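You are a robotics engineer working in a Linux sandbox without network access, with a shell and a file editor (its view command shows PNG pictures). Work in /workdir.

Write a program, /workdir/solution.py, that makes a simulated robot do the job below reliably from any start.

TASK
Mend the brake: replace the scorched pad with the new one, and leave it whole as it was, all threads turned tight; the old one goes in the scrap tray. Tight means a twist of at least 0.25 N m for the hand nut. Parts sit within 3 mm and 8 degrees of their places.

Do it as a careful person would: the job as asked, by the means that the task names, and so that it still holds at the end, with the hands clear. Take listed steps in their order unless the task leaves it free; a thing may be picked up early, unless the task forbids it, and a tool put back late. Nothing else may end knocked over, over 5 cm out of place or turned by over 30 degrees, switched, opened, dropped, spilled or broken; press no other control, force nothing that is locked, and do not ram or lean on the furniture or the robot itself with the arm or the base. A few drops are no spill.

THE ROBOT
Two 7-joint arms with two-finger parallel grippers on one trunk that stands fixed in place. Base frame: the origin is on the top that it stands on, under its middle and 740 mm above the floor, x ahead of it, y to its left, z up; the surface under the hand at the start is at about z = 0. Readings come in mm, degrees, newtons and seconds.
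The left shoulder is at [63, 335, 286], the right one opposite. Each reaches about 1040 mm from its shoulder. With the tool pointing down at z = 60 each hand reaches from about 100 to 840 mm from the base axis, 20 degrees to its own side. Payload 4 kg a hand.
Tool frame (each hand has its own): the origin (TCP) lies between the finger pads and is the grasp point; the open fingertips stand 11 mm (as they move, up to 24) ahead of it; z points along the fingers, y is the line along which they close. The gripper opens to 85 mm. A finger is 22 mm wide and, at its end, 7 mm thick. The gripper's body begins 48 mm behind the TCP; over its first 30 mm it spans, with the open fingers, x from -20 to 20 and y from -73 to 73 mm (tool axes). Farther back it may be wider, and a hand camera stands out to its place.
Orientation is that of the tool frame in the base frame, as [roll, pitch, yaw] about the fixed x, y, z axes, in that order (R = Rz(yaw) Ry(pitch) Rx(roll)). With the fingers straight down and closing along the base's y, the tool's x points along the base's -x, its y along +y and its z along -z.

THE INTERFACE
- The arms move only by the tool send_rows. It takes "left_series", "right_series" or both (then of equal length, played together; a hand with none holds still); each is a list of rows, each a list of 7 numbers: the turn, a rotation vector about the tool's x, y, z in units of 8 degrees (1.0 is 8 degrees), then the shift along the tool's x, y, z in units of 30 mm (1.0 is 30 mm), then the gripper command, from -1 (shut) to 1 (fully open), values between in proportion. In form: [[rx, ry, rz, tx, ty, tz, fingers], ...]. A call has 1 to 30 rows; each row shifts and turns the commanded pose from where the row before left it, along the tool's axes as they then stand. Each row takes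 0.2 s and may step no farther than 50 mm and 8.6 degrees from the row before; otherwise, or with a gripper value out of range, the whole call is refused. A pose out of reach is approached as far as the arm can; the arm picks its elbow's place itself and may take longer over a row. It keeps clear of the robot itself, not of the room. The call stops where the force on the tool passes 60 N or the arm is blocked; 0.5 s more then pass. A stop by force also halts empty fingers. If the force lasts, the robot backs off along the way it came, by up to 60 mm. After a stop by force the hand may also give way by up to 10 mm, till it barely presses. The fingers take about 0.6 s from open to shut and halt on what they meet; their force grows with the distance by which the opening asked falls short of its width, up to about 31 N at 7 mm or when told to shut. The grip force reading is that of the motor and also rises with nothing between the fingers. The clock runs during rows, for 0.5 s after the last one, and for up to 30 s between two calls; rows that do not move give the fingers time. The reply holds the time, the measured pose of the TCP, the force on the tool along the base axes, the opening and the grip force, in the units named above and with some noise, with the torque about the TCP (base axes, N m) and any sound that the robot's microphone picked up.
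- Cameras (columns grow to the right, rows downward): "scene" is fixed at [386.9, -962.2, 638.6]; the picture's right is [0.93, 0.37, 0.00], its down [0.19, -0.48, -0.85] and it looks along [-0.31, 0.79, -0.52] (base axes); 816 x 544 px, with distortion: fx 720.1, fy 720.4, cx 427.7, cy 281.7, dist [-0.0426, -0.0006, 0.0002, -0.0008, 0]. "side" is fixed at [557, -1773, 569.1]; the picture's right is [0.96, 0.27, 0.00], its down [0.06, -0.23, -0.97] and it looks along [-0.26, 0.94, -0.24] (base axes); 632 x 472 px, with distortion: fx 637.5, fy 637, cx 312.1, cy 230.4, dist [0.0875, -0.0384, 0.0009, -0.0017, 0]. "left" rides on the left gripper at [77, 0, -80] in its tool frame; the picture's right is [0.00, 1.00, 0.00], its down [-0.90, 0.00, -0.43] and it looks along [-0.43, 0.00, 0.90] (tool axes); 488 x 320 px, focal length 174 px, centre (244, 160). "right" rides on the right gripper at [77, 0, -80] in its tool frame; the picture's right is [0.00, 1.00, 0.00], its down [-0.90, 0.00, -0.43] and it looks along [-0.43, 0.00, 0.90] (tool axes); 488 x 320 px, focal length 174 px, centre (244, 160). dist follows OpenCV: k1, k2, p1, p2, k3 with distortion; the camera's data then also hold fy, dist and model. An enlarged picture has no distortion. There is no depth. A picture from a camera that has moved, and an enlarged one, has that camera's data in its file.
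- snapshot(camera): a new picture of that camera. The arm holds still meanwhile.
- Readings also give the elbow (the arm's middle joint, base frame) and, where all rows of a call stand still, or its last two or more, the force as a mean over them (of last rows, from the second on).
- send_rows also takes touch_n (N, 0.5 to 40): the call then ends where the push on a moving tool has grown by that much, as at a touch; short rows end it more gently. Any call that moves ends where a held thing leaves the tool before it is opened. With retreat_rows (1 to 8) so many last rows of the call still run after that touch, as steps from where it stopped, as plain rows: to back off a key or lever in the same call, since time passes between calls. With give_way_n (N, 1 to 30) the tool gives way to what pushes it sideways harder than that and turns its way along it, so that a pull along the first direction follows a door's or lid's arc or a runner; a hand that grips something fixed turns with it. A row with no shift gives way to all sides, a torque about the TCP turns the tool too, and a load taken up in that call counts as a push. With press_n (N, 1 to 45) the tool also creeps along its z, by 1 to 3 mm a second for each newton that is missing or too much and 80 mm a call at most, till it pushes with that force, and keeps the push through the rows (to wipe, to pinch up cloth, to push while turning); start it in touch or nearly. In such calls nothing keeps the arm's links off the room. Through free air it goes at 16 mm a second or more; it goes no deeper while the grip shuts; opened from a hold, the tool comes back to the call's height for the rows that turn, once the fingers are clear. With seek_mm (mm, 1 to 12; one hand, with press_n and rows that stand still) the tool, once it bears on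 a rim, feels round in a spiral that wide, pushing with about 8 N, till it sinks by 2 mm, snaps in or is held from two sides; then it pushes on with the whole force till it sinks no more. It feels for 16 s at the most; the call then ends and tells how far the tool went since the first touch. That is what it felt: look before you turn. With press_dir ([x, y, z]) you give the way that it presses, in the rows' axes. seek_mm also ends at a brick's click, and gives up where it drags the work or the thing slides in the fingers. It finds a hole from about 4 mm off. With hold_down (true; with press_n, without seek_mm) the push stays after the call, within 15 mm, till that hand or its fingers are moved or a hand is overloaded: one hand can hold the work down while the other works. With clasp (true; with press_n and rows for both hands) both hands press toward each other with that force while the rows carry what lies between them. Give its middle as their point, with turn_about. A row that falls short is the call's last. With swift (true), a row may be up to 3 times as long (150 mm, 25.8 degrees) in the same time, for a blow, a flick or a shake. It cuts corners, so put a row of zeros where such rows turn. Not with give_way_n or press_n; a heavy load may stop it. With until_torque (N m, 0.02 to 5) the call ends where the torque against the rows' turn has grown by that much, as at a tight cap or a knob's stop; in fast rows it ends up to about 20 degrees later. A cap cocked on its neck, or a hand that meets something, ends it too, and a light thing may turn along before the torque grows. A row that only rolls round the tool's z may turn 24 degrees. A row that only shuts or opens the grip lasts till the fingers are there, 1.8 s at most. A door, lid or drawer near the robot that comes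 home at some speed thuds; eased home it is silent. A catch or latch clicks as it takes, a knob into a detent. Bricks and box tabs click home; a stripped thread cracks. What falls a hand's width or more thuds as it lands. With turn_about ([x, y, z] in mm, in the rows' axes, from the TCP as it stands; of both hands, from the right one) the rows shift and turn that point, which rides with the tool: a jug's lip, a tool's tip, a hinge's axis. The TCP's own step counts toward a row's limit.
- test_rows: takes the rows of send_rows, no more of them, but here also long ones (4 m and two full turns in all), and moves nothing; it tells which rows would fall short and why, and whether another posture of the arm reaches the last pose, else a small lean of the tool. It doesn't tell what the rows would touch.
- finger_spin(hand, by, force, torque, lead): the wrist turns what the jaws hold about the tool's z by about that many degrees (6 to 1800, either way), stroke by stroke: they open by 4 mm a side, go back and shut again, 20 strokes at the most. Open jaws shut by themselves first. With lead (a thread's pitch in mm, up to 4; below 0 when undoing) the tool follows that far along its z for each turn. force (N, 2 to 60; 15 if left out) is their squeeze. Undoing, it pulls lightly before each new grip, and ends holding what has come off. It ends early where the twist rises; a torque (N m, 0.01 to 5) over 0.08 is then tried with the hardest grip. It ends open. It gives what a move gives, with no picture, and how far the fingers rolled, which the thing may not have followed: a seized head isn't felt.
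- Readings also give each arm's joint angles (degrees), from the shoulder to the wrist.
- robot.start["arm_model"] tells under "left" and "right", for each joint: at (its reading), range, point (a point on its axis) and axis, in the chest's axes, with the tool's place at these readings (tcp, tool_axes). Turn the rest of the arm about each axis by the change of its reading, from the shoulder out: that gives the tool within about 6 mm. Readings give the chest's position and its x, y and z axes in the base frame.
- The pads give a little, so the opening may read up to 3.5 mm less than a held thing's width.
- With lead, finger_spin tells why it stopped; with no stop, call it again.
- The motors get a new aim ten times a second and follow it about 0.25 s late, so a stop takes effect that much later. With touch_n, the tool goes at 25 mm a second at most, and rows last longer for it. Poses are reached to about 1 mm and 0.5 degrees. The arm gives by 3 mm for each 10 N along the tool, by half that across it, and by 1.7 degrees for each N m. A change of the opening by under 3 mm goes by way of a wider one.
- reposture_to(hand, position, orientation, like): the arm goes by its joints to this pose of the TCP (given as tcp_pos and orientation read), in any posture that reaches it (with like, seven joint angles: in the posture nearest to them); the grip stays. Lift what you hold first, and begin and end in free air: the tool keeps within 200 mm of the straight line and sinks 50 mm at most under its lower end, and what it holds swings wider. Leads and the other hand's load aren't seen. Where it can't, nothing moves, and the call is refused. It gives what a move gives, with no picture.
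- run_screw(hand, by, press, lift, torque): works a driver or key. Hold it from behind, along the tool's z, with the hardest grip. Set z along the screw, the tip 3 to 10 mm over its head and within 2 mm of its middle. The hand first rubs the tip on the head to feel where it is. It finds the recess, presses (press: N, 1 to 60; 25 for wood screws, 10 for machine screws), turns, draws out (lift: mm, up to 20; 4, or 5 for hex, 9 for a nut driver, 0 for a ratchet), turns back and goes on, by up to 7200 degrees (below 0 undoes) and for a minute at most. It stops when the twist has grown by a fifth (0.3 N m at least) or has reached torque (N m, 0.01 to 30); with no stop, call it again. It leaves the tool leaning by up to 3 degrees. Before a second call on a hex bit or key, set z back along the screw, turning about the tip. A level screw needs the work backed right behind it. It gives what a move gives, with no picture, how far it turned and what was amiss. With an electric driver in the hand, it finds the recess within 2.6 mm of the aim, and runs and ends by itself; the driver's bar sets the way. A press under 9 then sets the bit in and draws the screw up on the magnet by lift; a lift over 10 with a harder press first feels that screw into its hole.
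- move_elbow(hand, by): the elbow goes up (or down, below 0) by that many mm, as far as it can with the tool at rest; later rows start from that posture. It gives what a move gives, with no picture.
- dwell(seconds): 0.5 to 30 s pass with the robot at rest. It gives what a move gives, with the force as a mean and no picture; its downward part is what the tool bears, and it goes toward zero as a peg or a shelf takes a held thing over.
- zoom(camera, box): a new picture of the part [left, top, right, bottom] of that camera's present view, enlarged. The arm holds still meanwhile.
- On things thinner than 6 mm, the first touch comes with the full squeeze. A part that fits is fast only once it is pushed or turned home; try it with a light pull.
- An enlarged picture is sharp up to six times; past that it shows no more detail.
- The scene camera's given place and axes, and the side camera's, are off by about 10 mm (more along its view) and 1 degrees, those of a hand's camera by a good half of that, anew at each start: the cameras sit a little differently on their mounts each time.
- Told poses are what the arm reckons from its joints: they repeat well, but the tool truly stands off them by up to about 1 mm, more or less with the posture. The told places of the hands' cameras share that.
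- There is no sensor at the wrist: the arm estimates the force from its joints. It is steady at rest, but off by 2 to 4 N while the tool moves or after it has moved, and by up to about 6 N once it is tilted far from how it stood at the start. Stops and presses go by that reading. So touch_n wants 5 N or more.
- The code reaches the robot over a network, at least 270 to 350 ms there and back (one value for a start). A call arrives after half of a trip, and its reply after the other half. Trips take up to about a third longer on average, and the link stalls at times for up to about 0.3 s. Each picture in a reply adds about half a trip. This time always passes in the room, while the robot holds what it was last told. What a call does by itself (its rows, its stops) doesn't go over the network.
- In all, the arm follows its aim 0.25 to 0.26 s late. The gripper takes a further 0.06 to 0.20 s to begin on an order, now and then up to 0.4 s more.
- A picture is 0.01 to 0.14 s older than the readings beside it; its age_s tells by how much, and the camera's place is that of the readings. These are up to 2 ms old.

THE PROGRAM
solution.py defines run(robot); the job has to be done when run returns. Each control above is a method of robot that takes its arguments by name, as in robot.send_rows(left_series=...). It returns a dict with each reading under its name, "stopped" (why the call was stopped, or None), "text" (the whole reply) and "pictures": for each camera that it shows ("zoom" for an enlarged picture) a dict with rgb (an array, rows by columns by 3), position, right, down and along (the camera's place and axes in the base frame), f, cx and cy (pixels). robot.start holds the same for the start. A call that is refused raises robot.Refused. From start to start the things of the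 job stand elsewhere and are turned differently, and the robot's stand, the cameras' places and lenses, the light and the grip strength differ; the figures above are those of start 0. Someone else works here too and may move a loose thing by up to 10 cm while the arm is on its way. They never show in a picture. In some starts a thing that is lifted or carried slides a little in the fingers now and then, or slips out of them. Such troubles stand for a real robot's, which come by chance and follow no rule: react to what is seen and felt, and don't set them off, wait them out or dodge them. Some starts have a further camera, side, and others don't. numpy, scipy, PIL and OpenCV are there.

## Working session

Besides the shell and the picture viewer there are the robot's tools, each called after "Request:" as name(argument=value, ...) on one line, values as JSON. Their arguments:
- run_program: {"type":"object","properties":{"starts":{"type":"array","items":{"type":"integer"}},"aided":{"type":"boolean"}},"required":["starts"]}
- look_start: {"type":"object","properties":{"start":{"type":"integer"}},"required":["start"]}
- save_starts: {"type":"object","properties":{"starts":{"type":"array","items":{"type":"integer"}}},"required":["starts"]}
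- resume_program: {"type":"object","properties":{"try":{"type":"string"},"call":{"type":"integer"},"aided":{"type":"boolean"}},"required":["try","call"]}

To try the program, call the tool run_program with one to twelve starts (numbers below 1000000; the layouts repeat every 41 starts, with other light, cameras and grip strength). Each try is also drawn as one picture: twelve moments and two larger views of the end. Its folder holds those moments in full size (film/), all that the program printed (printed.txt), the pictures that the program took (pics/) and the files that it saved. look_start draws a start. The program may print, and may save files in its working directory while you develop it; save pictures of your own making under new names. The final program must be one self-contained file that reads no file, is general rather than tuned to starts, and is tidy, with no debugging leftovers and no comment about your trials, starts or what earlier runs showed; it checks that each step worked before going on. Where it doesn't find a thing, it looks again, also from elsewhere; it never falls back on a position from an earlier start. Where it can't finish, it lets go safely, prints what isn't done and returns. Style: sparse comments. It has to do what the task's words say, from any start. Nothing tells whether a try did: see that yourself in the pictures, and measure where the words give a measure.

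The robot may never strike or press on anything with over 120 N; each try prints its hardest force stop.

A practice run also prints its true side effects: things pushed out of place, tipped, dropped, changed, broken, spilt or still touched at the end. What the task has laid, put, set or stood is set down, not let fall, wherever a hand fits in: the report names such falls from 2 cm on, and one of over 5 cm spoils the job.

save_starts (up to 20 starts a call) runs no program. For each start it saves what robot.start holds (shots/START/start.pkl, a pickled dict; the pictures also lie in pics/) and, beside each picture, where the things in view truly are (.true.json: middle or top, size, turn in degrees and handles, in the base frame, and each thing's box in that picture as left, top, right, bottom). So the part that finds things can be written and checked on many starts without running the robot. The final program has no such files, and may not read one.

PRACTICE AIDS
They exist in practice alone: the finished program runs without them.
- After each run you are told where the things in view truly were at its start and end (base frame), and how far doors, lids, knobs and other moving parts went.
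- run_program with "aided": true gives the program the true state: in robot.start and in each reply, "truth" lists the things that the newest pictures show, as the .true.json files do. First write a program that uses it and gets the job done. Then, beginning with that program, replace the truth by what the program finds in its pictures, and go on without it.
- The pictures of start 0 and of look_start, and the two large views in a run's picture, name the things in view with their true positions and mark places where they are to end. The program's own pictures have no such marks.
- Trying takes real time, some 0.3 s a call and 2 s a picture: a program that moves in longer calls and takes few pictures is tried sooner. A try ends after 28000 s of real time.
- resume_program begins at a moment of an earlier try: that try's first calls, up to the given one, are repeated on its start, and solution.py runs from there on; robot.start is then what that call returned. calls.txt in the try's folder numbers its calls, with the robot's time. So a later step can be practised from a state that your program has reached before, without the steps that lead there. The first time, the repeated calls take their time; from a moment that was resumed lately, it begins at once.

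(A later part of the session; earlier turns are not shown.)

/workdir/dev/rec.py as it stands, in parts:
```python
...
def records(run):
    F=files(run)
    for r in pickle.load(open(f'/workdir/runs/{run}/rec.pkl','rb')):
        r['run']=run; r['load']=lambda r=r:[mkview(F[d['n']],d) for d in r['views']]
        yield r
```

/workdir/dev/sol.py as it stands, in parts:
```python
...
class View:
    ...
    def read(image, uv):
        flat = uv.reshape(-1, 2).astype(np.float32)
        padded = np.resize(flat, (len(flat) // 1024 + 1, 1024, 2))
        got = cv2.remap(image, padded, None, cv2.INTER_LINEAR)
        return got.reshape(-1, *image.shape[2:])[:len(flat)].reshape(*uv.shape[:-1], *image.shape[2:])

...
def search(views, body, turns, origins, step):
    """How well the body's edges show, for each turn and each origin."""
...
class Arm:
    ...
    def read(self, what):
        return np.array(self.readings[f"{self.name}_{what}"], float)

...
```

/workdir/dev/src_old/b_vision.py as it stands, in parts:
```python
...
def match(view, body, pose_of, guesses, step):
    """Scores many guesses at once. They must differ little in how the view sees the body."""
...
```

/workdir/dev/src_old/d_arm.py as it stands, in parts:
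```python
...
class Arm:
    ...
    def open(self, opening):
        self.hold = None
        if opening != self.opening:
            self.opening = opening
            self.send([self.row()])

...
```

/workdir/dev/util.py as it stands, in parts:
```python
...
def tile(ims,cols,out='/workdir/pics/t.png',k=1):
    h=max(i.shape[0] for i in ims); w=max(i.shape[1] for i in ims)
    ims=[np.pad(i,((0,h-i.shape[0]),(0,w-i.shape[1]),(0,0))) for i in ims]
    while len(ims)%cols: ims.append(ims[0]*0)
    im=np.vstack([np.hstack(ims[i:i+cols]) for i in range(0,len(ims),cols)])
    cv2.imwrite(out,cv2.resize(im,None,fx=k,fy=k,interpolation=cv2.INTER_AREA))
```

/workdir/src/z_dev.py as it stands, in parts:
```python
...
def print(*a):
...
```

```bash
cd /workdir && cat src/z_dev.py && cat dev/faults.py dev/state.py dev/L dev/rec.py dev/util.py dev/ed.py build.sh; sed -n 150,182p src/b_vision.py
```

```text
# ======== development only
import traceback as _tb, pickle as _pickle, time as _time
np.set_printoptions(precision=1, suppress=True, linewidth=220)
_S = {"clock": 0, "n": 0, "truth": {}, "job": None, "met": [], "rec": [], "faults": []}
_FAULTS = __FAULTS__


def _fmt(a):
    if isinstance(a, Lie):
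        return "%s tilt %.0f/%.0f" % (a.middle, a.tilt, a.towards)
    return "%.2f" % a if isinstance(a, (float, np.floating)) else a.name if isinstance(a, Part) else str(a)


def note(*a):
    _print("[%d %.0f]" % (_S["n"], _S["clock"]), *map(_fmt, a), file=_log, flush=True)


_print, _log = print, open("log.txt", "w")


def print(*a):
    note("PRINT", *a)
    _print("[%d]" % _S["n"], *[str(x)[-300:] for x in a])
    j = _S["job"]
    if j:
        names = lambda d: {p.name: (vars(v) if isinstance(v, Lie) else v) for p, v in d.items()}
        room = dict(vars(j.room), parts=names(j.room.parts), lost=names(j.room.lost), kept_free=[(p and p.name, s, r) for p, s, r in j.room.kept_free])
        _pickle.dump(dict(room=room, readings={k: v for k, v in j.arm.readings.items() if k != "pictures"}, main=j.main.name, arm=j.arm.name, grasps=names(j.seat_grasps),
                          arms=[(a.opening, a.hold and dict(vars(a.hold), part=a.hold.part.name)) for a in j.arms]), open("state_%d.pkl" % _S["n"], "wb"))
    e = __import__("sys").exc_info()[1]
    if e is not None and not isinstance(e, Trouble):
        note("TRACE", _tb.format_exc())


def _true(part):
    t = _S["truth"].get(part.name)
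    return t and (t["centre"], t["tilt"], t["yaw"])


def _wrap(owner, name, after=None, before=None):
    f = owner[name] if isinstance(owner, dict) else getattr(owner, name)

    def g(*a, **k):
        if before:
            before(*a, **k)
        r = f(*a, **k)
        if after:
            after(r, *a, **k)
        return r
    if isinstance(owner, dict):
        owner[name] = g
    else:
        setattr(owner, name, g)


def _mets():
    m, _S["met"] = _S["met"], []
    return "met " + " ".join("%.2f" % v for v in m[:8])


def _keep(kind, views, part, arg, r):
    _S["rec"].append(dict(kind=kind, n=_S["n"], part=part.name, truth=_S["truth"].get(part.name), arg=arg, got=r and vars(r),
                          views=[dict(n=v._n, eye=v.eye, axes=v.axes, grey=v.grey, free=np.packbits(v.free > 0)) for v in views]))


_G = globals()
_wrap(View, "__init__", lambda r, v, p: setattr(v, "_n", p.get("_n", 0)))
_wrap(_G, "fit", lambda r, *a: _S["met"].append(r[2]) if len(a) > 5 and len(a[5]) > 3 else None)
_wrap(_G, "evidence", lambda r, *a: _S["met"].extend(r))
_wrap(_G, "measure_shifted", lambda r, v, p, lie, half, *a: (note("shifted", p, lie.middle, half, "->", r, _mets(), "true", _true(p)),
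                                                         _keep("shifted", [v], p, (vars(lie), half), r)), lambda *a: _mets())
_wrap(_G, "measure_tumbled", lambda r, v, p, m: (note("tumbled", p, len(m), "->", len(r), *r[:2], _mets(), "true", _true(p)),
                                                 _keep("tumbled", v, p, m.astype(np.float16), r and r[0])), lambda *a: _mets())
_wrap(_G, "align", lambda r, *a: note("align", *r))
_wrap(_G, "vote", lambda r, v, *a, **k: note("vote", len(v), [p[:2] for p in r]))
_wrap(HandCamera, "calibrate", lambda r, c, *a: note("mount", c.eye - HAND_CAMERA, _mets()), lambda *a: _mets())
_wrap(Lookout, "place_brake", lambda r, j, *a: note("room", j.room.brake, "leaflet", j.room.leaflet, "reach", j.room.reach))
_wrap(Lookout, "centre_on_nut", lambda r, j: note("centred", j.room.brake, j.main.camera.eye - HAND_CAMERA, _true(NUT)))
_wrap(Job, "achieve", None, lambda j, s, *a: note("STEP", s.__name__, *a))
_wrap(Job, "__init__", lambda r, j, robot: _S.update(job=j))
_wrap(Arm, "feel_down", lambda r, a, h, *f: note("felt", h, r, a.hold and a.hold.part, a.hold and a.held_middle()))
_wrap(Arm, "take_hold", lambda r, a, p, lie: (note("HOLD", a.name, p, a.hold.offset, a.hold.lean, a.width), _S.update(holds=_S.get("holds", []) + [p.name], rows=0)))
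_wrap(Arm, "lose_hold", None, lambda a: note("DROP", a.hold.part, a.held_middle()))


class _Spy:
    def __init__(self, robot):
        self._r, self.start, self.Refused = robot, robot.start, robot.Refused
        key = tuple(np.round(robot.start["right_tcp_pos"][:2]).astype(int))
        _S["faults"] = [list(f) for k, fs in _FAULTS.items() if norm(np.subtract(k, key)) < 2.5 for f in fs]

    def _fault(self, kw):
        """(part, n-th hold, rows into the carry, lean): opens the fingers for a moment."""
        job = _S["job"]
        hold = job and job.arm.hold
        if not hold or len(kw) > 1:
            return kw
        (side, rows), = kw.items()
        for f in _S["faults"]:
            if f[0] == hold.part.name and _S["holds"].count(f[0]) == f[1] and _S["rows"] + len(rows) > f[2]:
                _S["faults"].remove(f)
                k = max(f[2] - _S["rows"], 0)
                note("INJECT", f)
                tip = [[0, np.sign(f[3]), 0, 0, 0, 0, -1]] * int(abs(f[3]) / 8)
                back = [[0, -np.sign(f[3]), 0, 0, 0, 0, -1]] * len(tip)
                loose = [[0, 0, 0, 0, 0, 0, (hold.part.width + 7) / 42.5 - 1]] + [[0] * 6 + [(hold.part.width + 7) / 42.5 - 1]] * 3
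                for part in (rows[:k], tip, loose, [r[:6] + loose[0][6:] for r in back]):
                    if part:
                        self._r.send_rows(**{side: part})
                        _S["n"] += 1
                return {side: [[0, 0, 0, 0, 0, 0, -1]]}
        _S["rows"] += len(rows)
        return kw

    def __getattr__(self, name):
        def call(**kw):
            if name == "send_rows":
                kw = self._fault(kw)
            r = getattr(self._r, name)(**kw)
            _S["n"] += 1
            _S["clock"] = r.get("clock", _S["clock"])
            for p in r.get("pictures", {}).values():
                p["_n"] = _S["n"]
            for t in r.get("truth", []):
                if "centre" in t:
                    old = _S["truth"].get(t["name"])
                    if old and t["name"] != "pad" and norm(np.subtract(old["centre"], t["centre"])) > 8 and max(old["foot_top_z"][0], t["foot_top_z"][0]) < 2:
                        note("MOVED", t["name"], old["centre"], t["centre"], "last seen", old["n"])
                    t["n"] = _S["n"]
                    _S["truth"][t["name"]] = t
            if name == "test_rows":
                if "fall short" in r["text"]:
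                    note("   test:", r["text"][:170])
            elif name not in ("zoom", "snapshot"):
                h = kw.get("hand") or ("left" if "left_series" in kw else "right")
                extra = [l[:150] for l in r["text"].split("\n") if not l.startswith(("left_", "right_", "chest", "clock")) and "joints allow" not in l]
                opts = {k: v for k, v in kw.items() if not k.endswith("series") and k not in ("hand", "press_dir")}
                note("  ", name[:4], h[0], len(kw.get(h + "_series", [])), opts or "", r[h + "_tcp_pos"], np.array(r[h + "_orientation"]), "F", r[h + "_contact_force"],
                     "Tz", r[h + "_torque"][2], "w", r[h + "_gripper_width"], "q3", r[h + "_joint angles"][2], extra or "")
            return r
        return call


_run = run


def run(robot):
    try:
        _run(_Spy(robot))
    except Exception:
        print(_tb.format_exc())
    _pickle.dump(_S["rec"], open("rec.pkl", "wb"))
{39: [("brake spring", 1, 2, 0), ("new pad", 1, 5, 24)],
 40: [("hand nut", 1, 1, 0), ("thrust collar", 2, 7, 0)],
 35: [("pressure plate", 1, 0, 0), ("hand nut", 2, 5, 0)],
 26: [("scorched pad", 1, 3, 0), ("pressure plate", 2, 3, 0)],
 20: [("brake spring", 2, 4, 16), ("new pad", 1, 1, 0)],
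 27: [("pressure plate", 1, 6, 0), ("new pad", 1, 4, 0)],
 21: [("thrust collar", 1, 1, 16), ("scorched pad", 1, 2, 24)],
 4: [("hand nut", 1, 3, 0), ("brake spring", 1, 1, 16)],
 2: [("scorched pad", 1, 5, 8), ("hand nut", 2, 9, 8)],
 7: [("new pad", 1, 8, 0), ("brake spring", 2, 10, 0), ("thrust collar", 2, 9, 0)],
 37: [("scorched pad", 1, 1, 0), ("hand nut", 1, 5, 0)],
 12: [("brake spring", 1, 4, 8), ("pressure plate", 2, 9, 0), ("hand nut", 2, 3, 0)]}
from rec import *
class Fake:
    Refused=KeyError
    def __init__(s,st): s.start=st
def load(run,n):
    S=pickle.load(open(f'/workdir/runs/{run}/state_{n}.pkl','rb'))
    j=Job(Fake(start(int(run.split('start')[1])%41)))
    R=S['room']; vars(j.room).update(R)
    j.room.parts={PARTS[k]:Lie(**v) for k,v in R['parts'].items()}; j.room.lost={PARTS[k]:v for k,v in R['lost'].items()}
    j.room.kept_free=[(p and PARTS[p],s,r) for p,s,r in R['kept_free']]
    j.arm.readings.update(S['readings']); j.seat_grasps={PARTS[k]:v for k,v in S['grasps'].items()}
    for a,(o,h) in zip(j.arms,S['arms']):
        a.opening=o; a.aim=a.tool(); a.hold=h and Hold(**dict(h,part=PARTS[h['part']]))
        if a.name==S['main']: j.main=a
        if a.name==S['arm']: j.arm=a
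    return j
#!/bin/bash
# L run from to
awk -v a=$2 -v b=$3 '{n=substr($1,2)+0} n>=a && n<=b' /workdir/runs/$1/log.txt | sed -e 's/the commanded pose.*//; s/ q3 [-0-9.]*//; s/the force on the tool changed.*/touch/; s/  */ /g; s/ Tz [-0-9.]*//' | cut -c1-${4:-170}
from util import *
import os
PARTS={p.name:p for p in (*STACK,OLD_PAD,NEW_PAD)}
def files(run):
    d='/workdir/runs/'+run
    calls=[l.split() for l in open(d+'/calls.txt') if l.split() and l.split()[0].isdigit()]
    fs=[x[:-4] for x in sorted(glob.glob(d+'/pics/*.png')) if '/000_' not in x]
    ns=[int(c[0]) for c in calls if c[3] in('zoom','snapshot')]
    assert len(ns)==len(fs),(len(ns),len(fs))
    return dict(zip(ns,fs))
def mkview(f,d):
    v=View(pic(f)); v.eye,v.axes,v.grey,v.fixed=d['eye'],d['axes'],d['grey'],False
    v.free=np.unpackbits(d['free'])[:v.free.size].reshape(v.free.shape).astype(np.float32); v.file=f
    return v
def records(run):
    F=files(run)
    for r in pickle.load(open(f'/workdir/runs/{run}/rec.pkl','rb')):
        r['run']=run; r['load']=lambda r=r:[mkview(F[d['n']],d) for d in r['views']]
        yield r
import sys,json,glob,pickle,time,cv2,numpy as np
np.set_printoptions(precision=1,suppress=True,linewidth=200)
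src=''.join(open(f).read() for f in sorted(glob.glob('/workdir/src/[a-y]_*.py')))
if open('/workdir/dev/sol.py').read()!=src: open('/workdir/dev/sol.py','w').write(src)
from sol import *
def truth(s):
    T={}
    for f in sorted(glob.glob(f'/workdir/shots/{s}/pics/*.true.json')):
        for t in json.load(open(f))['things']:
            T[t['name']]=np.array([*t.get('centre',t.get('top'))[:2],t['yaw']])
    return T
def start(s): return pickle.load(open(f'/workdir/shots/{s}/start.pkl','rb'))
def pic(f):
    c=json.load(open(f+'.json')); c['rgb']=cv2.imread(f+'.png')[:,:,::-1]; return c
def tool_of(c):
    C=np.array([c['right'],c['down'],c['along']]).T; N=np.array([[0,1,0],[-.9027,0,-.4304],[-.4304,0,.9027]]).T
    R=C@N.T; return R,np.array(c['position'])-R@[77,0,-80]
def draw(v,body,axes,origin,im=None,col=(0,255,0),k=1):
    if im is None:
        im=(255*v.rgb[:,:,::-1]**.7*(0.6+0.4*v.free[...,None])).astype(np.uint8).copy(); im=cv2.resize(im,None,fx=k,fy=k)
    for u in v.project(body.edges(v,axes,origin)[0]@axes.T+origin): cv2.circle(im,(int((u[0]+.5)*k),int((u[1]+.5)*k)),1 if k>1 else 0,col,-1)
    return im
def tile(ims,cols,out='/workdir/pics/t.png',k=1):
    h=max(i.shape[0] for i in ims); w=max(i.shape[1] for i in ims)
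    ims=[np.pad(i,((0,h-i.shape[0]),(0,w-i.shape[1]),(0,0))) for i in ims]
    while len(ims)%cols: ims.append(ims[0]*0)
    im=np.vstack([np.hstack(ims[i:i+cols]) for i in range(0,len(ims),cols)])
    cv2.imwrite(out,cv2.resize(im,None,fx=k,fy=k,interpolation=cv2.INTER_AREA))
import glob
def sub(old,new,n=1):
    hits=[f for f in sorted(glob.glob('/workdir/src/*.py')) if old in open(f).read()]
    assert len(hits)==1,(hits,old)
    s=open(hits[0]).read(); assert s.count(old)==n,(s.count(old),old)
    open(hits[0],'w').write(s.replace(old,new))
def block(first,nxt,new):
    """replace from `first` up to (not including) `nxt`; nxt None = to the end of file"""
    hits=[f for f in sorted(glob.glob('/workdir/src/*.py')) if first in open(f).read()]
    assert len(hits)==1,(hits,first)
    s=open(hits[0]).read(); assert s.count(first)==1
    a=s.index(first); b=len(s) if nxt is None else s.index(nxt,a+1)
    open(hits[0],'w').write(s[:a]+new+s[b:])
#!/bin/bash
# build.sh: with the development tail (faults from dev/faults.py); build.sh final: without
cd /workdir
if [ "$1" = final ]; then cat src/[a-y]_*.py > solution.py
else cat src/[a-z]_*.py > solution.py; python - <<'P'
import pickle,numpy as np
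F=eval(open('dev/faults.py').read())
F={tuple(int(round(v)) for v in pickle.load(open(f'shots/{s}/start.pkl','rb'))['right_tcp_pos'][:2]):f for s,f in F.items()}
s=open('solution.py').read().replace('__FAULTS__',repr(F)); open('solution.py','w').write(s)
P
fi
python -m py_compile solution.py && wc -l solution.py
        return points[seen], tangents[seen]


def body_of(part):
    barrels = [(r, z0, z1, 0, 0, part.lobes * (r == part.radius)) for r, z0, z1 in part.barrels]
    return Body(barrels, [(part.bore, z) for z in (barrels[0][1], barrels[-1][2]) if part.bore])


def finger_edges(opening):
    """The light side faces of the finger pads and the far edges of their inner faces, in the tool frame."""
    tip, lines = tip_ahead(opening), []
    for s in (-1, 1):
        inner, outer = s * (opening / 2 + 1.3), s * (opening / 2 + 6.45)
        lines.append(outline([(11, inner, tip - 5.6), (11, outer, tip - 5.6),
                              (11, outer, tip - 39.6), (11, inner, tip - 39.6)], 10))
        lines.append((grid([-11], [s * (opening / 2 + 0.8)], tip - np.linspace(8, 30, 8)), np.tile(UP, (8, 1))))
    return Body(lines=lines)


WHOLE_BRAKE = Body([DISC] + [(r, z0 + part.seat, z1 + part.seat) for part in STACK for r, z0, z1 in part.barrels],
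                   [(NUT.bore, NUT.seat + NUT.half)], [outline(rectangle(BASE_HALF, BASE_TOP - 0.5), 22)])
OPEN_BRAKE = Body([DISC, *SHAFT] + [(NEW_PAD.radius, z - 2, PAD_TOP - 0.5, x, y) for x, y, z in POCKETS])
TRAY = Body(lines=[outline(rectangle(TRAY_HALF, TRAY_RIM), 16)])
LEAFLET = Body(lines=[outline(LEAFLET_FACE, 40)])


# ---------------------------------------------------------------- matching edges

def search(views, body, turns, origins, step):
    """How well the body's edges show, for each turn and each origin."""
    scores, centre = np.zeros((len(turns), len(origins))), origins.mean(0)
    for view in views:
        blur = np.clip(0.5 * step * view.scale(centre), 0.8, 6)
```

```bash
cd /workdir && ls runs | tail -30; ls runs/019_start158 | head -40
```

```text
017_start108
017_start88
017_start91
017_start96
017_start97
017_start98
018_start108
018_start109
018_start111
018_start112
018_start113
018_start114
018_start115
018_start116
018_start117
018_start118
018_start119
018_start120
019_start121
019_start122
019_start125
019_start127
019_start130
019_start135
019_start143
019_start149
019_start150
019_start158
019_start160
019_start21
calls.txt
film
film.png
log.txt
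pics
printed.txt
rec.pkl
solution.py
state_161.pkl
state_181.pkl
state_201.pkl
state_221.pkl
state_241.pkl
state_261.pkl
state_281.pkl
state_301.pkl
```

```bash
cd /workdir && dev/L 019_start158 95 165 230
```

```text
[95 224] send r 1 [211.2, 283.7, 90.5] [179.8 0.1 105.1] F [-0.3, -0.5, 1.0] w 34.90 
[95 224] HOLD right brake spring [-0. -0. 17.5] -0.00 34.90
[96 227] send r 12 {'touch_n': 22} [211.5, 283.8, 147.2] [179.8 0. 105.1] F [0.6, -0.1, -4.3] w 34.90 
[98 233] send r 14 [191.0, -95.8, 66.3] [-179.8 0.2 90. ] F [1.7, 0.2, -0.8] w 34.90 
[99 236] send r 13 {'touch_n': 7} [190.8, -95.6, 27.3] [-179.9 0.1 90. ] F [0.8, -0.6, 0.1] w 34.90 ["stopped in row 12 (right hand): touch
[99 236] felt 17.50 9.80 brake spring [190.8 -95.7 9.8]
[100 237] send r 1 [190.8, -95.6, 27.2] [-179.9 0.1 90. ] F [1.3, -0.5, -0.8] w 49.60 
[101 239] send r 3 [190.5, -96.0, 65.0] [180. 0. 90.] F [0.6, -0.3, -1.8] w 49.60 
[102 239] shifted brake spring [190.8 -95.7 10. ] 20 -> [190.5 -96. 10. ] tilt 0/0 met 0.66 1.00 true ([191.0, -96.0, 10.0], 0, -150.0)
[102 239] STEP take_off pressure plate
[104 243] send r 14 [210.9, 284.0, 149.2] [-179.9 0. 104.9] F [0.8, -3.2, -1.5] w 52.80 
[105 248] send r 20 {'touch_n': 8.0} [211.6, 283.6, 73.7] [-179.9 -0.2 104.8] F [0.2, -1.6, 0.6] w 52.80 
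[105 248] felt 72.31 1.39 None None
[106 250] send r 1 [211.5, 283.6, 73.8] [-179.9 -0.2 104.8] F [0.1, -1.8, 0.2] w 37.80 
[106 250] HOLD right pressure plate [ 0. -0. 21.3] -0.00 37.80
[107 254] send r 16 {'touch_n': 22} [211.5, 283.3, 150.5] [-179.9 -0.2 104.8] F [0.2, -0.9, -5.9] w 37.80 
[109 260] send r 14 [170.5, 14.1, 70.4] [179.9 -0.1 90. ] F [1.5, -1.5, -5.0] w 37.80 
[110 263] send r 13 {'touch_n': 7} [171.0, 14.7, 31.4] [179.9 -0.1 90. ] F [1.6, -1.5, -6.1] w 37.80 ["stopped in row 13 (right hand): touch
[110 263] felt 21.80 9.60 pressure plate [171. 14.8 10.1]
[111 265] send r 1 [170.9, 14.6, 31.5] [179.9 -0.2 90. ] F [1.7, -1.4, -0.3] w 53.80 
[112 266] send r 3 [171.0, 13.6, 69.8] [179.9 -0.2 90. ] F [-0.6, 0.1, -1.5] w 53.80 
[113 266] shifted pressure plate [171. 14.8 10.5] 20 -> [170.3 14.5 10.5] tilt 0/0 met 0.58 0.84 true ([171.0, 14.0, 11.0], 0, -150.0)
[113 266] STEP find_scorched_pad
[115 270] send r 10 [251.6, 243.6, 164.7] [180. 0.1 90. ] F [0.3, -0.7, -0.7] w 53.80 
[116 270] align [211.4 283.8 45.3] 0.84
[116 270] STEP scrap
[118 276] send r 20 [169.6, 293.8, 95.6] [-179.8 0.2 -9.1] F [0.2, -2.1, 0.8] w 39.70 
[119 278] send r 10 {'touch_n': 8.0} [170.1, 293.8, 58.2] [-179.7 0.2 -9.1] F [1.6, 0.1, 1.6] w 39.70 
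[119 278] felt 56.13 2.07 None None
[120 280] send r 1 [170.1, 293.7, 58.0] [-179.8 0.2 -9.1] F [1.6, 0.5, 0.1] w 27.50 
[120 280] HOLD right scorched pad [-1.7 -0. 26. ] 0.00 27.50
[121 282] send r 8 {'touch_n': 22} [170.3, 293.9, 95.7] [-179.8 0.2 -9.1] F [0.7, -1.2, -3.1] w 27.50 
[123 285] send r 7 [83.1, 119.7, 109.6] [-179.8 -0.1 -28.2] F [0.5, -0.7, -1.6] w 27.50 
[124 285] vote 1 [array([ 90., 120.]), array([24., 84.])]
[124 285] align [ 77.5 122.4 33.3] 0.76
[126 287] send r 2 [83.6, 119.5, 109.0] [180. -0.1 -28.2] F [0.9, -1.1, -1.9] w 27.50 
[127 287] vote 1 [array([ 90., 120.]), array([24., 84.])]
[127 287] align [ 77.4 122.4 33.3] 0.76
[129 290] send r 2 [81.8, 119.9, 107.8] [180. -0.2 -28.2] F [2.1, -0.6, -0.8] w 27.50 
[130 290] vote 1 [array([ 90., 120.]), array([24., 84.])]
[130 290] align [ 77.6 122.5 33.3] 0.78
[131 295] send r 20 {'touch_n': 7} [82.0, 120.0, 39.7] [180. -0.1 -28.2] F [0.0, -0.6, 1.4] w 27.50 ["stopped in row 19 (right hand): touch
[131 295] felt 30.01 9.69 scorched pad [ 80.6 120.8 13.7]
[132 297] send r 1 [81.9, 120.0, 39.6] [180. -0.1 -28.2] F [-0.2, -1.3, 0.6] w 39.00 
[133 298] send r 5 [81.1, 120.1, 108.5] [-179.9 -0.1 -28.2] F [2.3, -1.7, -2.7] w 39.00 
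[134 298] shifted scorched pad [ 80.6 120.8 14. ] 20 -> [ 80.9 120.6 14. ] tilt 0/0 met 0.76 1.00 true ([82.0, 120.0, 14.0], 0, -154.0)
[134 298] STEP put_in new pad
[136 301] send r 6 [63.8, 235.3, 71.8] [179.9 18.2 -58.3] F [0.1, -1.0, -1.1] w 39.00 
[137 301] shifted new pad [ 60.6 243.5 10. ] 12.00 -> [ 60.2 244. 10. ] tilt 0/0 met 0.63 0.99 true ([61.0, 243.0, 10.0], 0, -63.0)
[138 303] send r 1 [62.9, 236.1, 71.6] [180. 18.1 -58.2] F [-0.7, -1.5, -1.6] w 39.00 
[139 306] send r 10 {'touch_n': 8.0} [63.3, 235.8, 32.8] [180. 18.1 -58.2] F [0.2, -0.6, -1.4] w 39.00 
[139 306] felt 32.95 -0.15 None None
[140 307] send r 1 [63.3, 235.8, 33.0] [180. 18.1 -58.2] F [0.7, -0.4, -1.2] w 28.20 
[140 307] HOLD right new pad [-1.1 -0. 24.6] -18.00 28.20
[141 310] send r 8 {'touch_n': 22} [63.1, 236.1, 71.2] [180. 18.1 -58.2] F [0.0, -0.9, -4.1] w 28.20 
[143 316] send r 15 [169.9, 179.7, 71.9] [-179.9 18.2 31.5] F [0.2, -1.1, -0.5] w 28.20 
[144 319] send r 13 {'touch_n': 7} [169.2, 179.6, 33.0] [180. 18.2 31.4] F [1.1, -0.4, 1.3] w 28.20 ["stopped in row 13 (right hand): touch
[144 319] felt 23.02 9.98 new pad [161.8 175.1 10. ]
[145 320] send r 1 [169.2, 179.6, 32.9] [180. 18.2 31.4] F [1.1, -0.3, 0.5] w 39.70 
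[146 322] send r 3 [168.6, 179.4, 71.6] [-179.9 18.1 31.4] F [2.0, -2.7, -3.5] w 39.70 
[147 322] shifted new pad [161.8 175.1 10. ] 20 -> [162. 175.5 10. ] tilt 0/0 met 0.68 1.00 true ([163.0, 175.0, 10.0], 0, 27.0)
[149 324] send r 4 [162.9, 175.8, 72.1] [-179.7 0.2 31.5] F [1.4, 0.0, -0.2] w 39.70 
[150 324] shifted new pad [162. 175.5 10. ] 12.00 -> [161.9 175.4 10. ] tilt 0/0 met 0.70 1.00 true ([163.0, 175.0, 10.0], 0, 27.0)
[151 326] send r 1 [161.4, 175.7, 72.0] [-179.8 0.1 31.6] F [1.8, -0.7, -0.8] w 39.70 
[152 328] send r 10 {'touch_n': 8.0} [161.8, 175.8, 33.6] [-179.8 0.2 31.6] F [0.5, -0.3, -0.4] w 39.70 
[152 328] felt 34.13 -0.53 None None
[153 330] send r 1 [161.8, 175.8, 33.7] [-179.8 0.1 31.6] F [0.7, -0.3, 0.4] w 28.20 
[153 330] HOLD right new pad [-0.1 0. 23.7] 0.00 28.20
[154 332] send r 8 {'touch_n': 22} [161.9, 175.6, 72.4] [-179.8 0.1 31.6] F [0.7, -1.0, -2.7] w 28.20 
[155 332] test: right hand would fall short: row 7 (row 7: the arm would meet the robot's body; short by 5.0 mm and 2.0 degrees; no clear posture reaches the last pose from here; it does
[156 332] test: right hand would fall short: row 14 (row 14: the arm would meet the robot's body; short by 7.0 mm and 0.0 degrees; no clear posture reaches the last pose from here; it do
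[157 332] test: right hand would fall short: row 15 (row 15: the arm would meet the robot's body; short by 7.0 mm and 0.0 degrees; no clear posture reaches the last pose from here; it do
[158 332] test: right hand would fall short: row 15 (row 15: the arm would meet the robot's body; short by 7.0 mm and 0.0 degrees; no clear posture reaches the last pose from here; it do
[159 332] test: right hand would fall short: row 16 (row 16: the arm would meet the robot's body; short by 5.0 mm and 0.0 degrees; no clear posture reaches the last pose from here; it do
[160 332] test: right hand would fall short: row 17 (row 17: the arm would meet the robot's body; short by 6.0 mm and 0.0 degrees; no clear posture reaches the last pose from here; it do
[161 332] test: right hand would fall short: row 17 (row 17: the arm would meet the robot's body; short by 6.0 mm and 0.0 degrees; no clear posture reaches the last pose from here; it do
[161 332] PRINT Setback: the right arm finds no way there.
[163 338] send r 2 [161.6, 174.4, 71.9] [-179.8 0.1 31.6] F [1.3, -1.1, -2.0] w 28.20 
[164 342] send r 13 {'touch_n': 7} [161.2, 174.5, 33.8] [-179.8 0.2 31.6] F [1.1, 0.0, 0.1] w 28.20 ["stopped in row 13 (right hand): touch
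[164 342] felt 23.70 10.10 new pad [161. 174.5 10.1]
[165 343] send r 1 [161.2, 174.5, 33.7] [-179.8 0.2 31.6] F [1.2, 0.0, -0.7] w 39.00 
```

View /workdir/runs/019_start158/film.png

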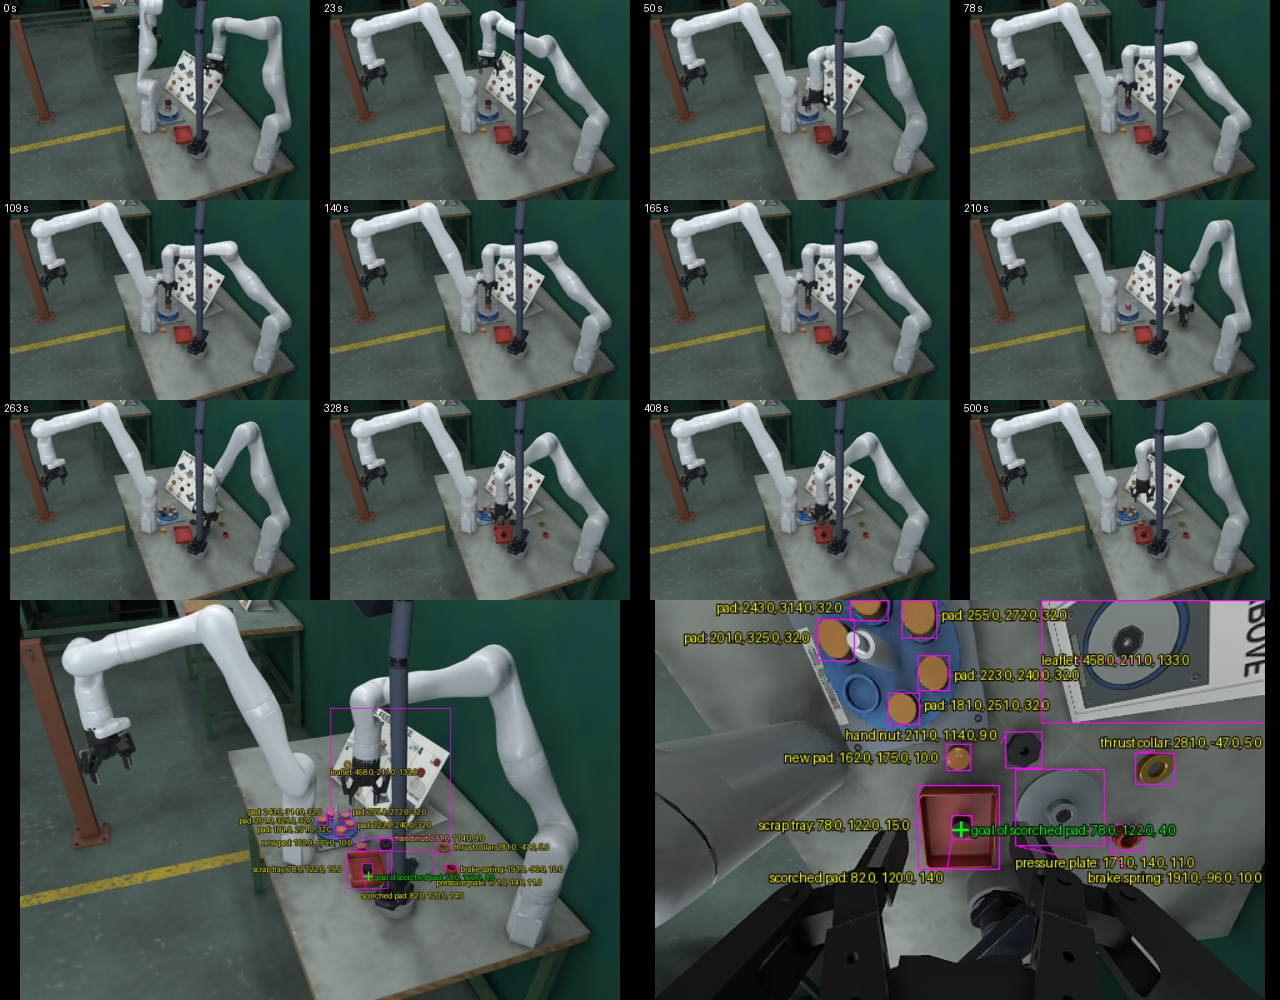

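```bash
cd /workdir && dev/L 019_start135 70 125 200; cd dev && python - <<'P'
from rec import *
rs=[r for r in records('019_start135') if r['kind']=='tumbled' and r['part']=='thrust collar']
print([(r['n'],r['truth']) for r in rs][:2])
ims=[]
for r in rs[:6]:
    for v in r['load']():
        ims.append((255*v.rgb[:,:,::-1]**.7*(0.6+0.4*v.free[...,None])).astype(np.uint8))
tile(ims[:9],3)
P
```

```text
[70 164] send r 4 [150.3, 149.6, 128.2] [179.8 0. 169.7] F [-4.6, 2.0, -13.7] w 40.70 
[71 169] send r 11 [150.0, 149.7, 127.2] [-179.9 0. -10.8] F [1.0, -1.1, -0.9] w 57.40 
[72 172] send r 10 [150.1, 150.1, 129.5] [179.6 -0.2 169.6] F [-4.9, -2.0, 0.7] w 41.10 
[73 174] send r 4 [150.3, 149.9, 135.8] [179.7 0.1 169.1] F [-0.6, -0.5, -0.3] w 41.10 
[73 174] HOLD right hand nut [ 0. -0. 18.5] 0.00 41.10
[74 175] send r 1 [150.6, 149.4, 147.1] [179.7 0. 169.1] F [-1.5, -0.7, -0.5] w 41.10 
[75 178] move r 0 {'by': 300} [150.3, 149.8, 147.4] [179.7 0.1 169.1] F [-1.2, 0.6, -0.5] w 41.10 ['right hand out of reach, approached as far as the arm can: row 1']
[77 181] send r 7 [290.5, 149.2, 65.5] [179.9 -0.1 149.8] F [0.2, -1.7, -0.5] w 41.10 
[78 184] send r 13 {'touch_n': 7} [290.2, 149.7, 25.7] [179.9 -0.1 149.8] F [-1.5, -0.6, 2.0] w 41.10 ["stopped in row 13 (right hand): touch
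[78 184] felt 17.50 8.20 hand nut [290.2 149.8 7.2]
[79 186] send r 1 [290.2, 149.7, 25.6] [179.9 -0.1 149.8] F [-0.9, -0.2, 1.1] w 57.40 
[80 187] send r 3 [289.9, 149.5, 65.7] [179.9 -0.1 149.8] F [0.6, 0.3, 0.4] w 57.40 
[81 187] shifted hand nut [290.2 149.8 9. ] 20 -> [291.1 149.1 9. ] tilt 0/0 met 0.64 1.00 true ([291.0, 149.0, 9.0], 0, 74.0)
[81 187] STEP take_off thrust collar
[83 190] send r 7 [149.5, 149.7, 143.7] [180. 0.1 164.9] F [0.0, -0.6, 0.5] w 54.00 
[84 193] send r 10 {'touch_n': 8.0} [150.0, 149.7, 107.9] [-180. -0.1 164.8] F [-1.1, 0.3, 0.3] w 54.00 
[84 193] felt 107.57 0.33 None None
[85 195] send r 1 [150.1, 149.6, 108.2] [-180. 0. 164.7] F [-1.2, -0.1, 0.2] w 38.50 
[85 195] HOLD right thrust collar [ 0.3 0. 20.2] 0.00 38.50
[86 197] send r 8 {'touch_n': 22} [149.9, 149.9, 144.4] [-180. -0.1 164.8] F [0.1, -0.6, -1.4] w 38.50 
[88 200] send r 7 [8.9, 150.2, 129.8] [-179.9 0.3 179.9] F [-0.8, -1.0, -1.0] w 0.00 ['stopped in row 6 (right hand): the held thing left the tool; 
[88 200] DROP thrust collar [ 8.7 150.2 109.6]
[89 201] MOVED thrust collar [49.0, 287.0, 14.0] [50.0, 284.0, 5.0] last seen 88
[89 201] send r 1 [9.2, 150.3, 130.3] [-179.9 0.2 179.9] F [-1.0, -1.0, -1.6] w 53.60 
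[89 201] PRINT Setback: the thrust collar slipped out of the fingers.
[91 204] send r 7 [-31.5, 150.2, 299.4] [-179.9 0.3 179.9] F [-0.5, -1.2, -0.8] w 53.60 
[92 204] vote 1 [array([ 48., 282.]), array([-114., 432.])]
[94 207] send r 7 [47.9, 162.4, 190.2] [-179.9 0.2 150.2] F [-0.5, -0.2, -1.4] w 53.60 
[97 212] send r 17 [87.9, 121.7, 189.6] [180. 0. 29.8] F [-0.8, -0.6, -0.5] w 53.60 
[98 212] tumbled thrust collar 3343 -> 0 met 0.48 0.57 0.48 0.60 0.36 0.64 0.28 0.53 true ([50.0, 284.0, 5.0], 180, -150.0)
[100 221] send r 23 [-74.3, 312.5, 190.1] [-179.9 0.1 150.1] F [-0.3, 0.0, 0.4] w 53.60 
[102 221] test: right hand would fall short: row 3, 4, 5, 6, 7, 8, 9, 10, 11, 12 (row 3: the arm would meet the other arm; short by 0.0 mm and 6.0 degrees; no clear posture reaches the l
[103 221] test: right hand would fall short: row 15 (row 15: the arm would meet the other arm; short by 31.0 mm and 0.0 degrees; no clear posture reaches the last pose from here; it does
[104 221] test: right hand would fall short: row 7, 8, 9, 10, 11, 12, 13, 14 (row 7: the arm would meet the other arm; short by 0.0 mm and 3.0 degrees; no clear posture reaches the last 
[106 228] send r 20 [-73.9, 311.7, 250.3] [179.8 0.1 59.9] F [-0.8, -1.2, 0.4] w 53.60 
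[107 228] tumbled thrust collar 4805 -> 0 met 0.56 0.45 0.12 0.31 0.45 0.40 0.20 0.38 true ([50.0, 284.0, 5.0], 180, -150.0)
[109 236] send r 12 [47.9, 110.6, 190.0] [-179.9 0.1 60.2] F [0.1, -1.1, 0.8] w 53.60 
[112 243] send r 24 [88.3, 30.0, 190.2] [ 179.9 -0.1 -150. ] F [-1.1, -0.6, 1.8] w 53.60 
[113 243] tumbled thrust collar 5287 -> 0 met 0.14 0.06 0.06 0.02 0.11 0.04 0.06 0.01 true ([50.0, 284.0, 5.0], 180, -150.0)
[115 248] send r 6 [149.8, -50.6, 250.5] [179.9 -0.1 179.9] F [-1.3, -0.4, -0.5] w 53.60 
[118 254] send r 21 [269.5, -9.9, 250.2] [-179.9 0.1 30.2] F [-1.2, 0.1, 0.7] w 53.60 
[119 254] tumbled thrust collar 10030 -> 0 met 0.43 0.71 0.41 0.60 0.48 0.68 0.38 0.57 true ([50.0, 284.0, 5.0], 180, -150.0)
[119 254] PRINT Setback: the thrust collar is not to be found.
[123 261] send r 6 [208.4, 30.6, 300.3] [-180. 0.1 60. ] F [-1.2, -0.3, 0.2] w 53.60 
[124 261] vote 4 [array([ 42., 246.]), array([-96., 168.])]
[(98, {'name': 'thrust collar', 'centre': [50.0, 284.0, 5.0], 'size': [40.0, 38.0, 10.0], 'yaw': -150.0, 'tilt': 180, 'foot_top_z': [0.0, 10.0], 'n': 98}), (107, {'name': 'thrust collar', 'centre': [50.0, 284.0, 5.0], 'size': [40.0, 38.0, 10.0], 'yaw': -150.0, 'tilt': 180, 'foot_top_z': [0.0, 10.0], 'n': 107})]
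```

View /workdir/pics/t.png

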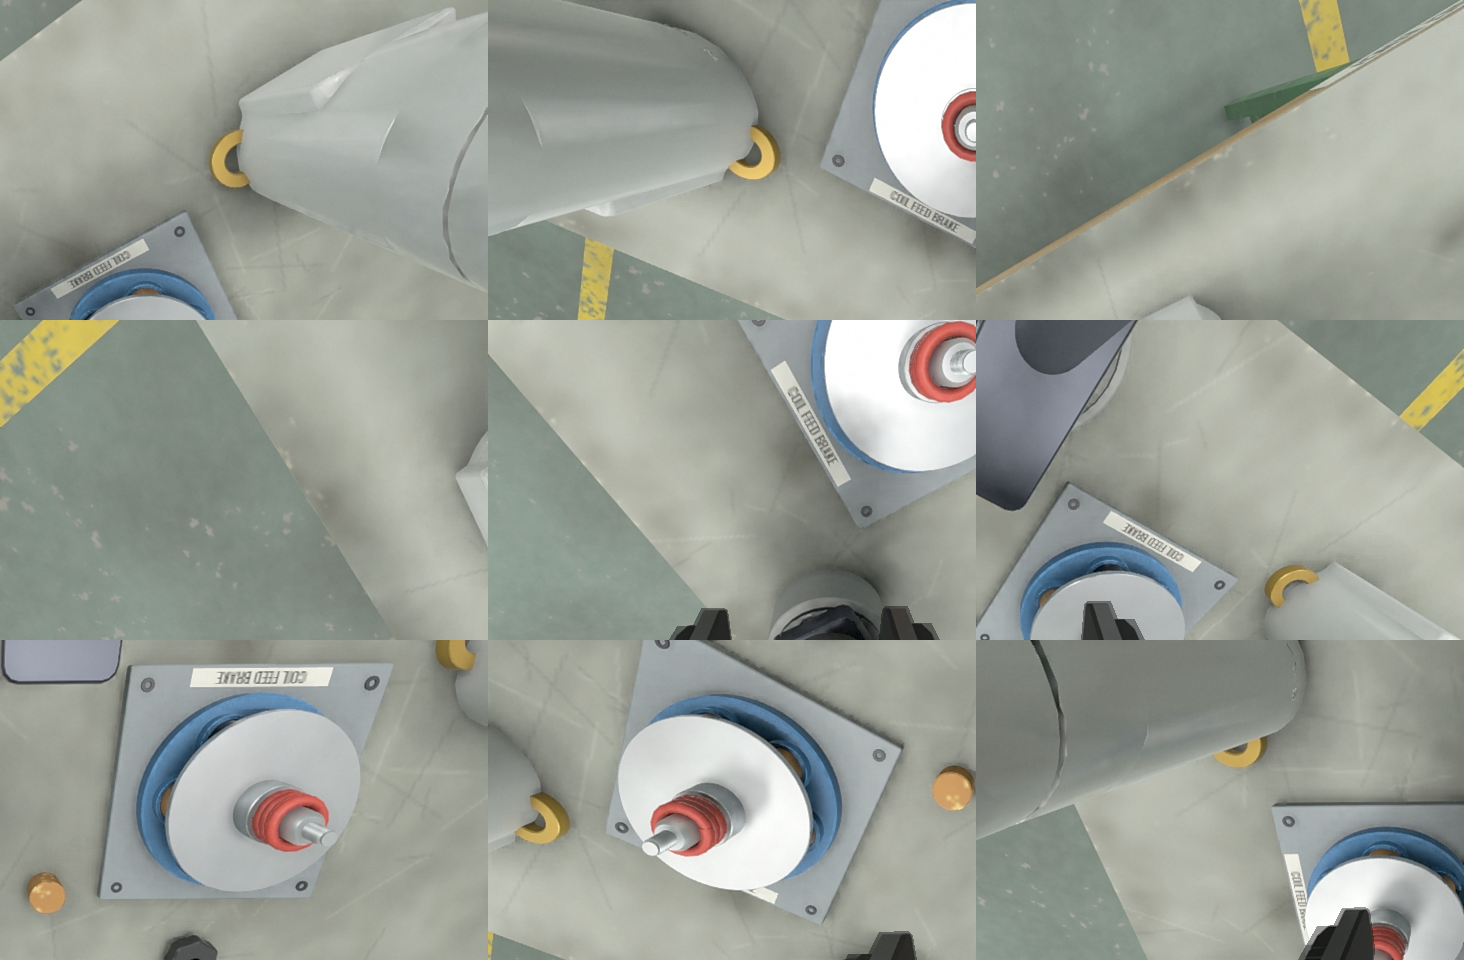

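```bash
cd /workdir && python - <<'P'
import glob,re,numpy as np
rows=[]
for f in sorted(glob.glob('runs/01[5-9]_*/log.txt')):
    L=open(f).read().split('\n')
    for i,l in enumerate(L):
        m=re.match(r'\[(\d+) (\d+)\] DROP (.*?) \[(.*)\]',l)
        if not m: continue
        inj=any('INJECT' in x for x in L[max(i-3,0):i])
        p=np.array(m[4].split(),float); q=None
        for x in L[i+1:i+200]:
            k=re.search(r'(tumbled|shifted) %s .*true \(\[(.*?)\], (\S+),'%m[3],x)
            if k: q=np.array(k[2].split(','),float); t=k[3]; break
        h=[x for x in L[:i] if ' HOLD ' in x][-1]
        print(f.split('/')[1],'inj' if inj else 'NAT',m[3],'t+%d'%(int(m[2])-int(h.split()[1][:-1])),p,'->',q,t,'moved %.0f'%(np.hypot(*(q-p)[:2]) if q is not None else -1))
P
```

```text
015_start5 NAT thrust collar t+14 [391.9  47.8  59.6] -> [345.  46.   5.] 180 moved 47
016_start10 inj scorched pad t+8 [ 111.4 -172.2   69.7] -> [ 112. -172.   32.] 0 moved 1
016_start10 inj pressure plate t+8 [179.5  40.3 128.8] -> [179.  42.  11.] 0 moved 2
016_start17 inj brake spring t+11 [ 250.  -270.9  101.4] -> [ 278. -189.   17.] 90 moved 87
016_start17 inj hand nut t+11 [ 235.9 -195.3   73.1] -> [293. -70.   9.] 0 moved 138
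016_start17 NAT hand nut t+3 [293.1 -71.8  47.1] -> [292. -64.   9.] 0 moved 8
016_start19 inj pressure plate t+10 [244.8 113.  129.1] -> [245. 112.  11.] 0 moved 1
016_start2 inj brake spring t+9 [200.6  86.9 129.3] -> [225.  87.  27.] 90 moved 24
016_start2 inj new pad t+11 [131.3   7.9  70.7] -> [127.  32.  44.] 90 moved 24
016_start21 inj thrust collar t+12 [  87.8 -164.3  123.7] -> [  89. -176.   52.] 0 moved 12
016_start21 inj scorched pad t+11 [  72.1 -178.6   86.8] -> [  62. -270.   14.] 90 moved 92
016_start3 inj hand nut t+6 [  49.7 -149.5  128.2] -> [  50. -150.  111.] 0 moved 1
016_start3 inj thrust collar t+8 [125.1 -75.7 123.5] -> [131. -76.  15.] 0 moved 6
016_start4 inj hand nut t+13 [ 185.7 -264.1  164.4] -> [-1245.     2.  -719.] 90 moved 1455
016_start8 inj pressure plate t+9 [150.   50.1 129.4] -> [150.  50.  53.] 0 moved 0
016_start8 inj hand nut t+9 [218.9  56.4 127.4] -> [335. 234.  21.] 90 moved 212
017_start100 NAT thrust collar t+11 [  31.9 -185.5   15.9] -> [  20. -203.    5.] 0 moved 21
017_start100 NAT brake spring t+7 [ 390.9 -273.8   44.4] -> [ 292. -266.   27.] 90 moved 99
017_start100 NAT pressure plate t+2 [159.7 -84.7  45.2] -> [ 212. -283.   53.] 0 moved 205
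017_start100 NAT brake spring t+2 [263.  -24.4  42.3] -> [262. -23.  10.] 180 moved 2
017_start97 NAT brake spring t+4 [ 141.3 -212.   130.1] -> [ 141. -213.   73.] 0 moved 1
017_start97 NAT thrust collar t+4 [ 300.  -252.2   42.8] -> [ 300. -254.    5.] 0 moved 2
019_start125 NAT pressure plate t+3 [189.7 229.5  48.6] -> [191. 229.  11.] 0 moved 1
019_start130 inj pressure plate t+9 [212.7 283.1 129.3] -> [212. 283.  53.] 0 moved 1
019_start130 inj hand nut t+9 [258.2 226.6 127.8] -> [360. 174.   9.] 0 moved 115
019_start135 NAT thrust collar t+5 [  8.7 150.2 109.6] -> [ 50. 284.   5.] 180 moved 140
019_start21 inj thrust collar t+10 [  69.7 -116.3  124.4] -> [134. -24.   5.] 0 moved 112
019_start21 inj scorched pad t+11 [  80.  -209.6   83.3] -> [  78. -248.   24.] 91 moved 38
019_start21 NAT hand nut t+21 [  72.6 -141.   159.2] -> [  71. -141.  110.] 0 moved 2
```

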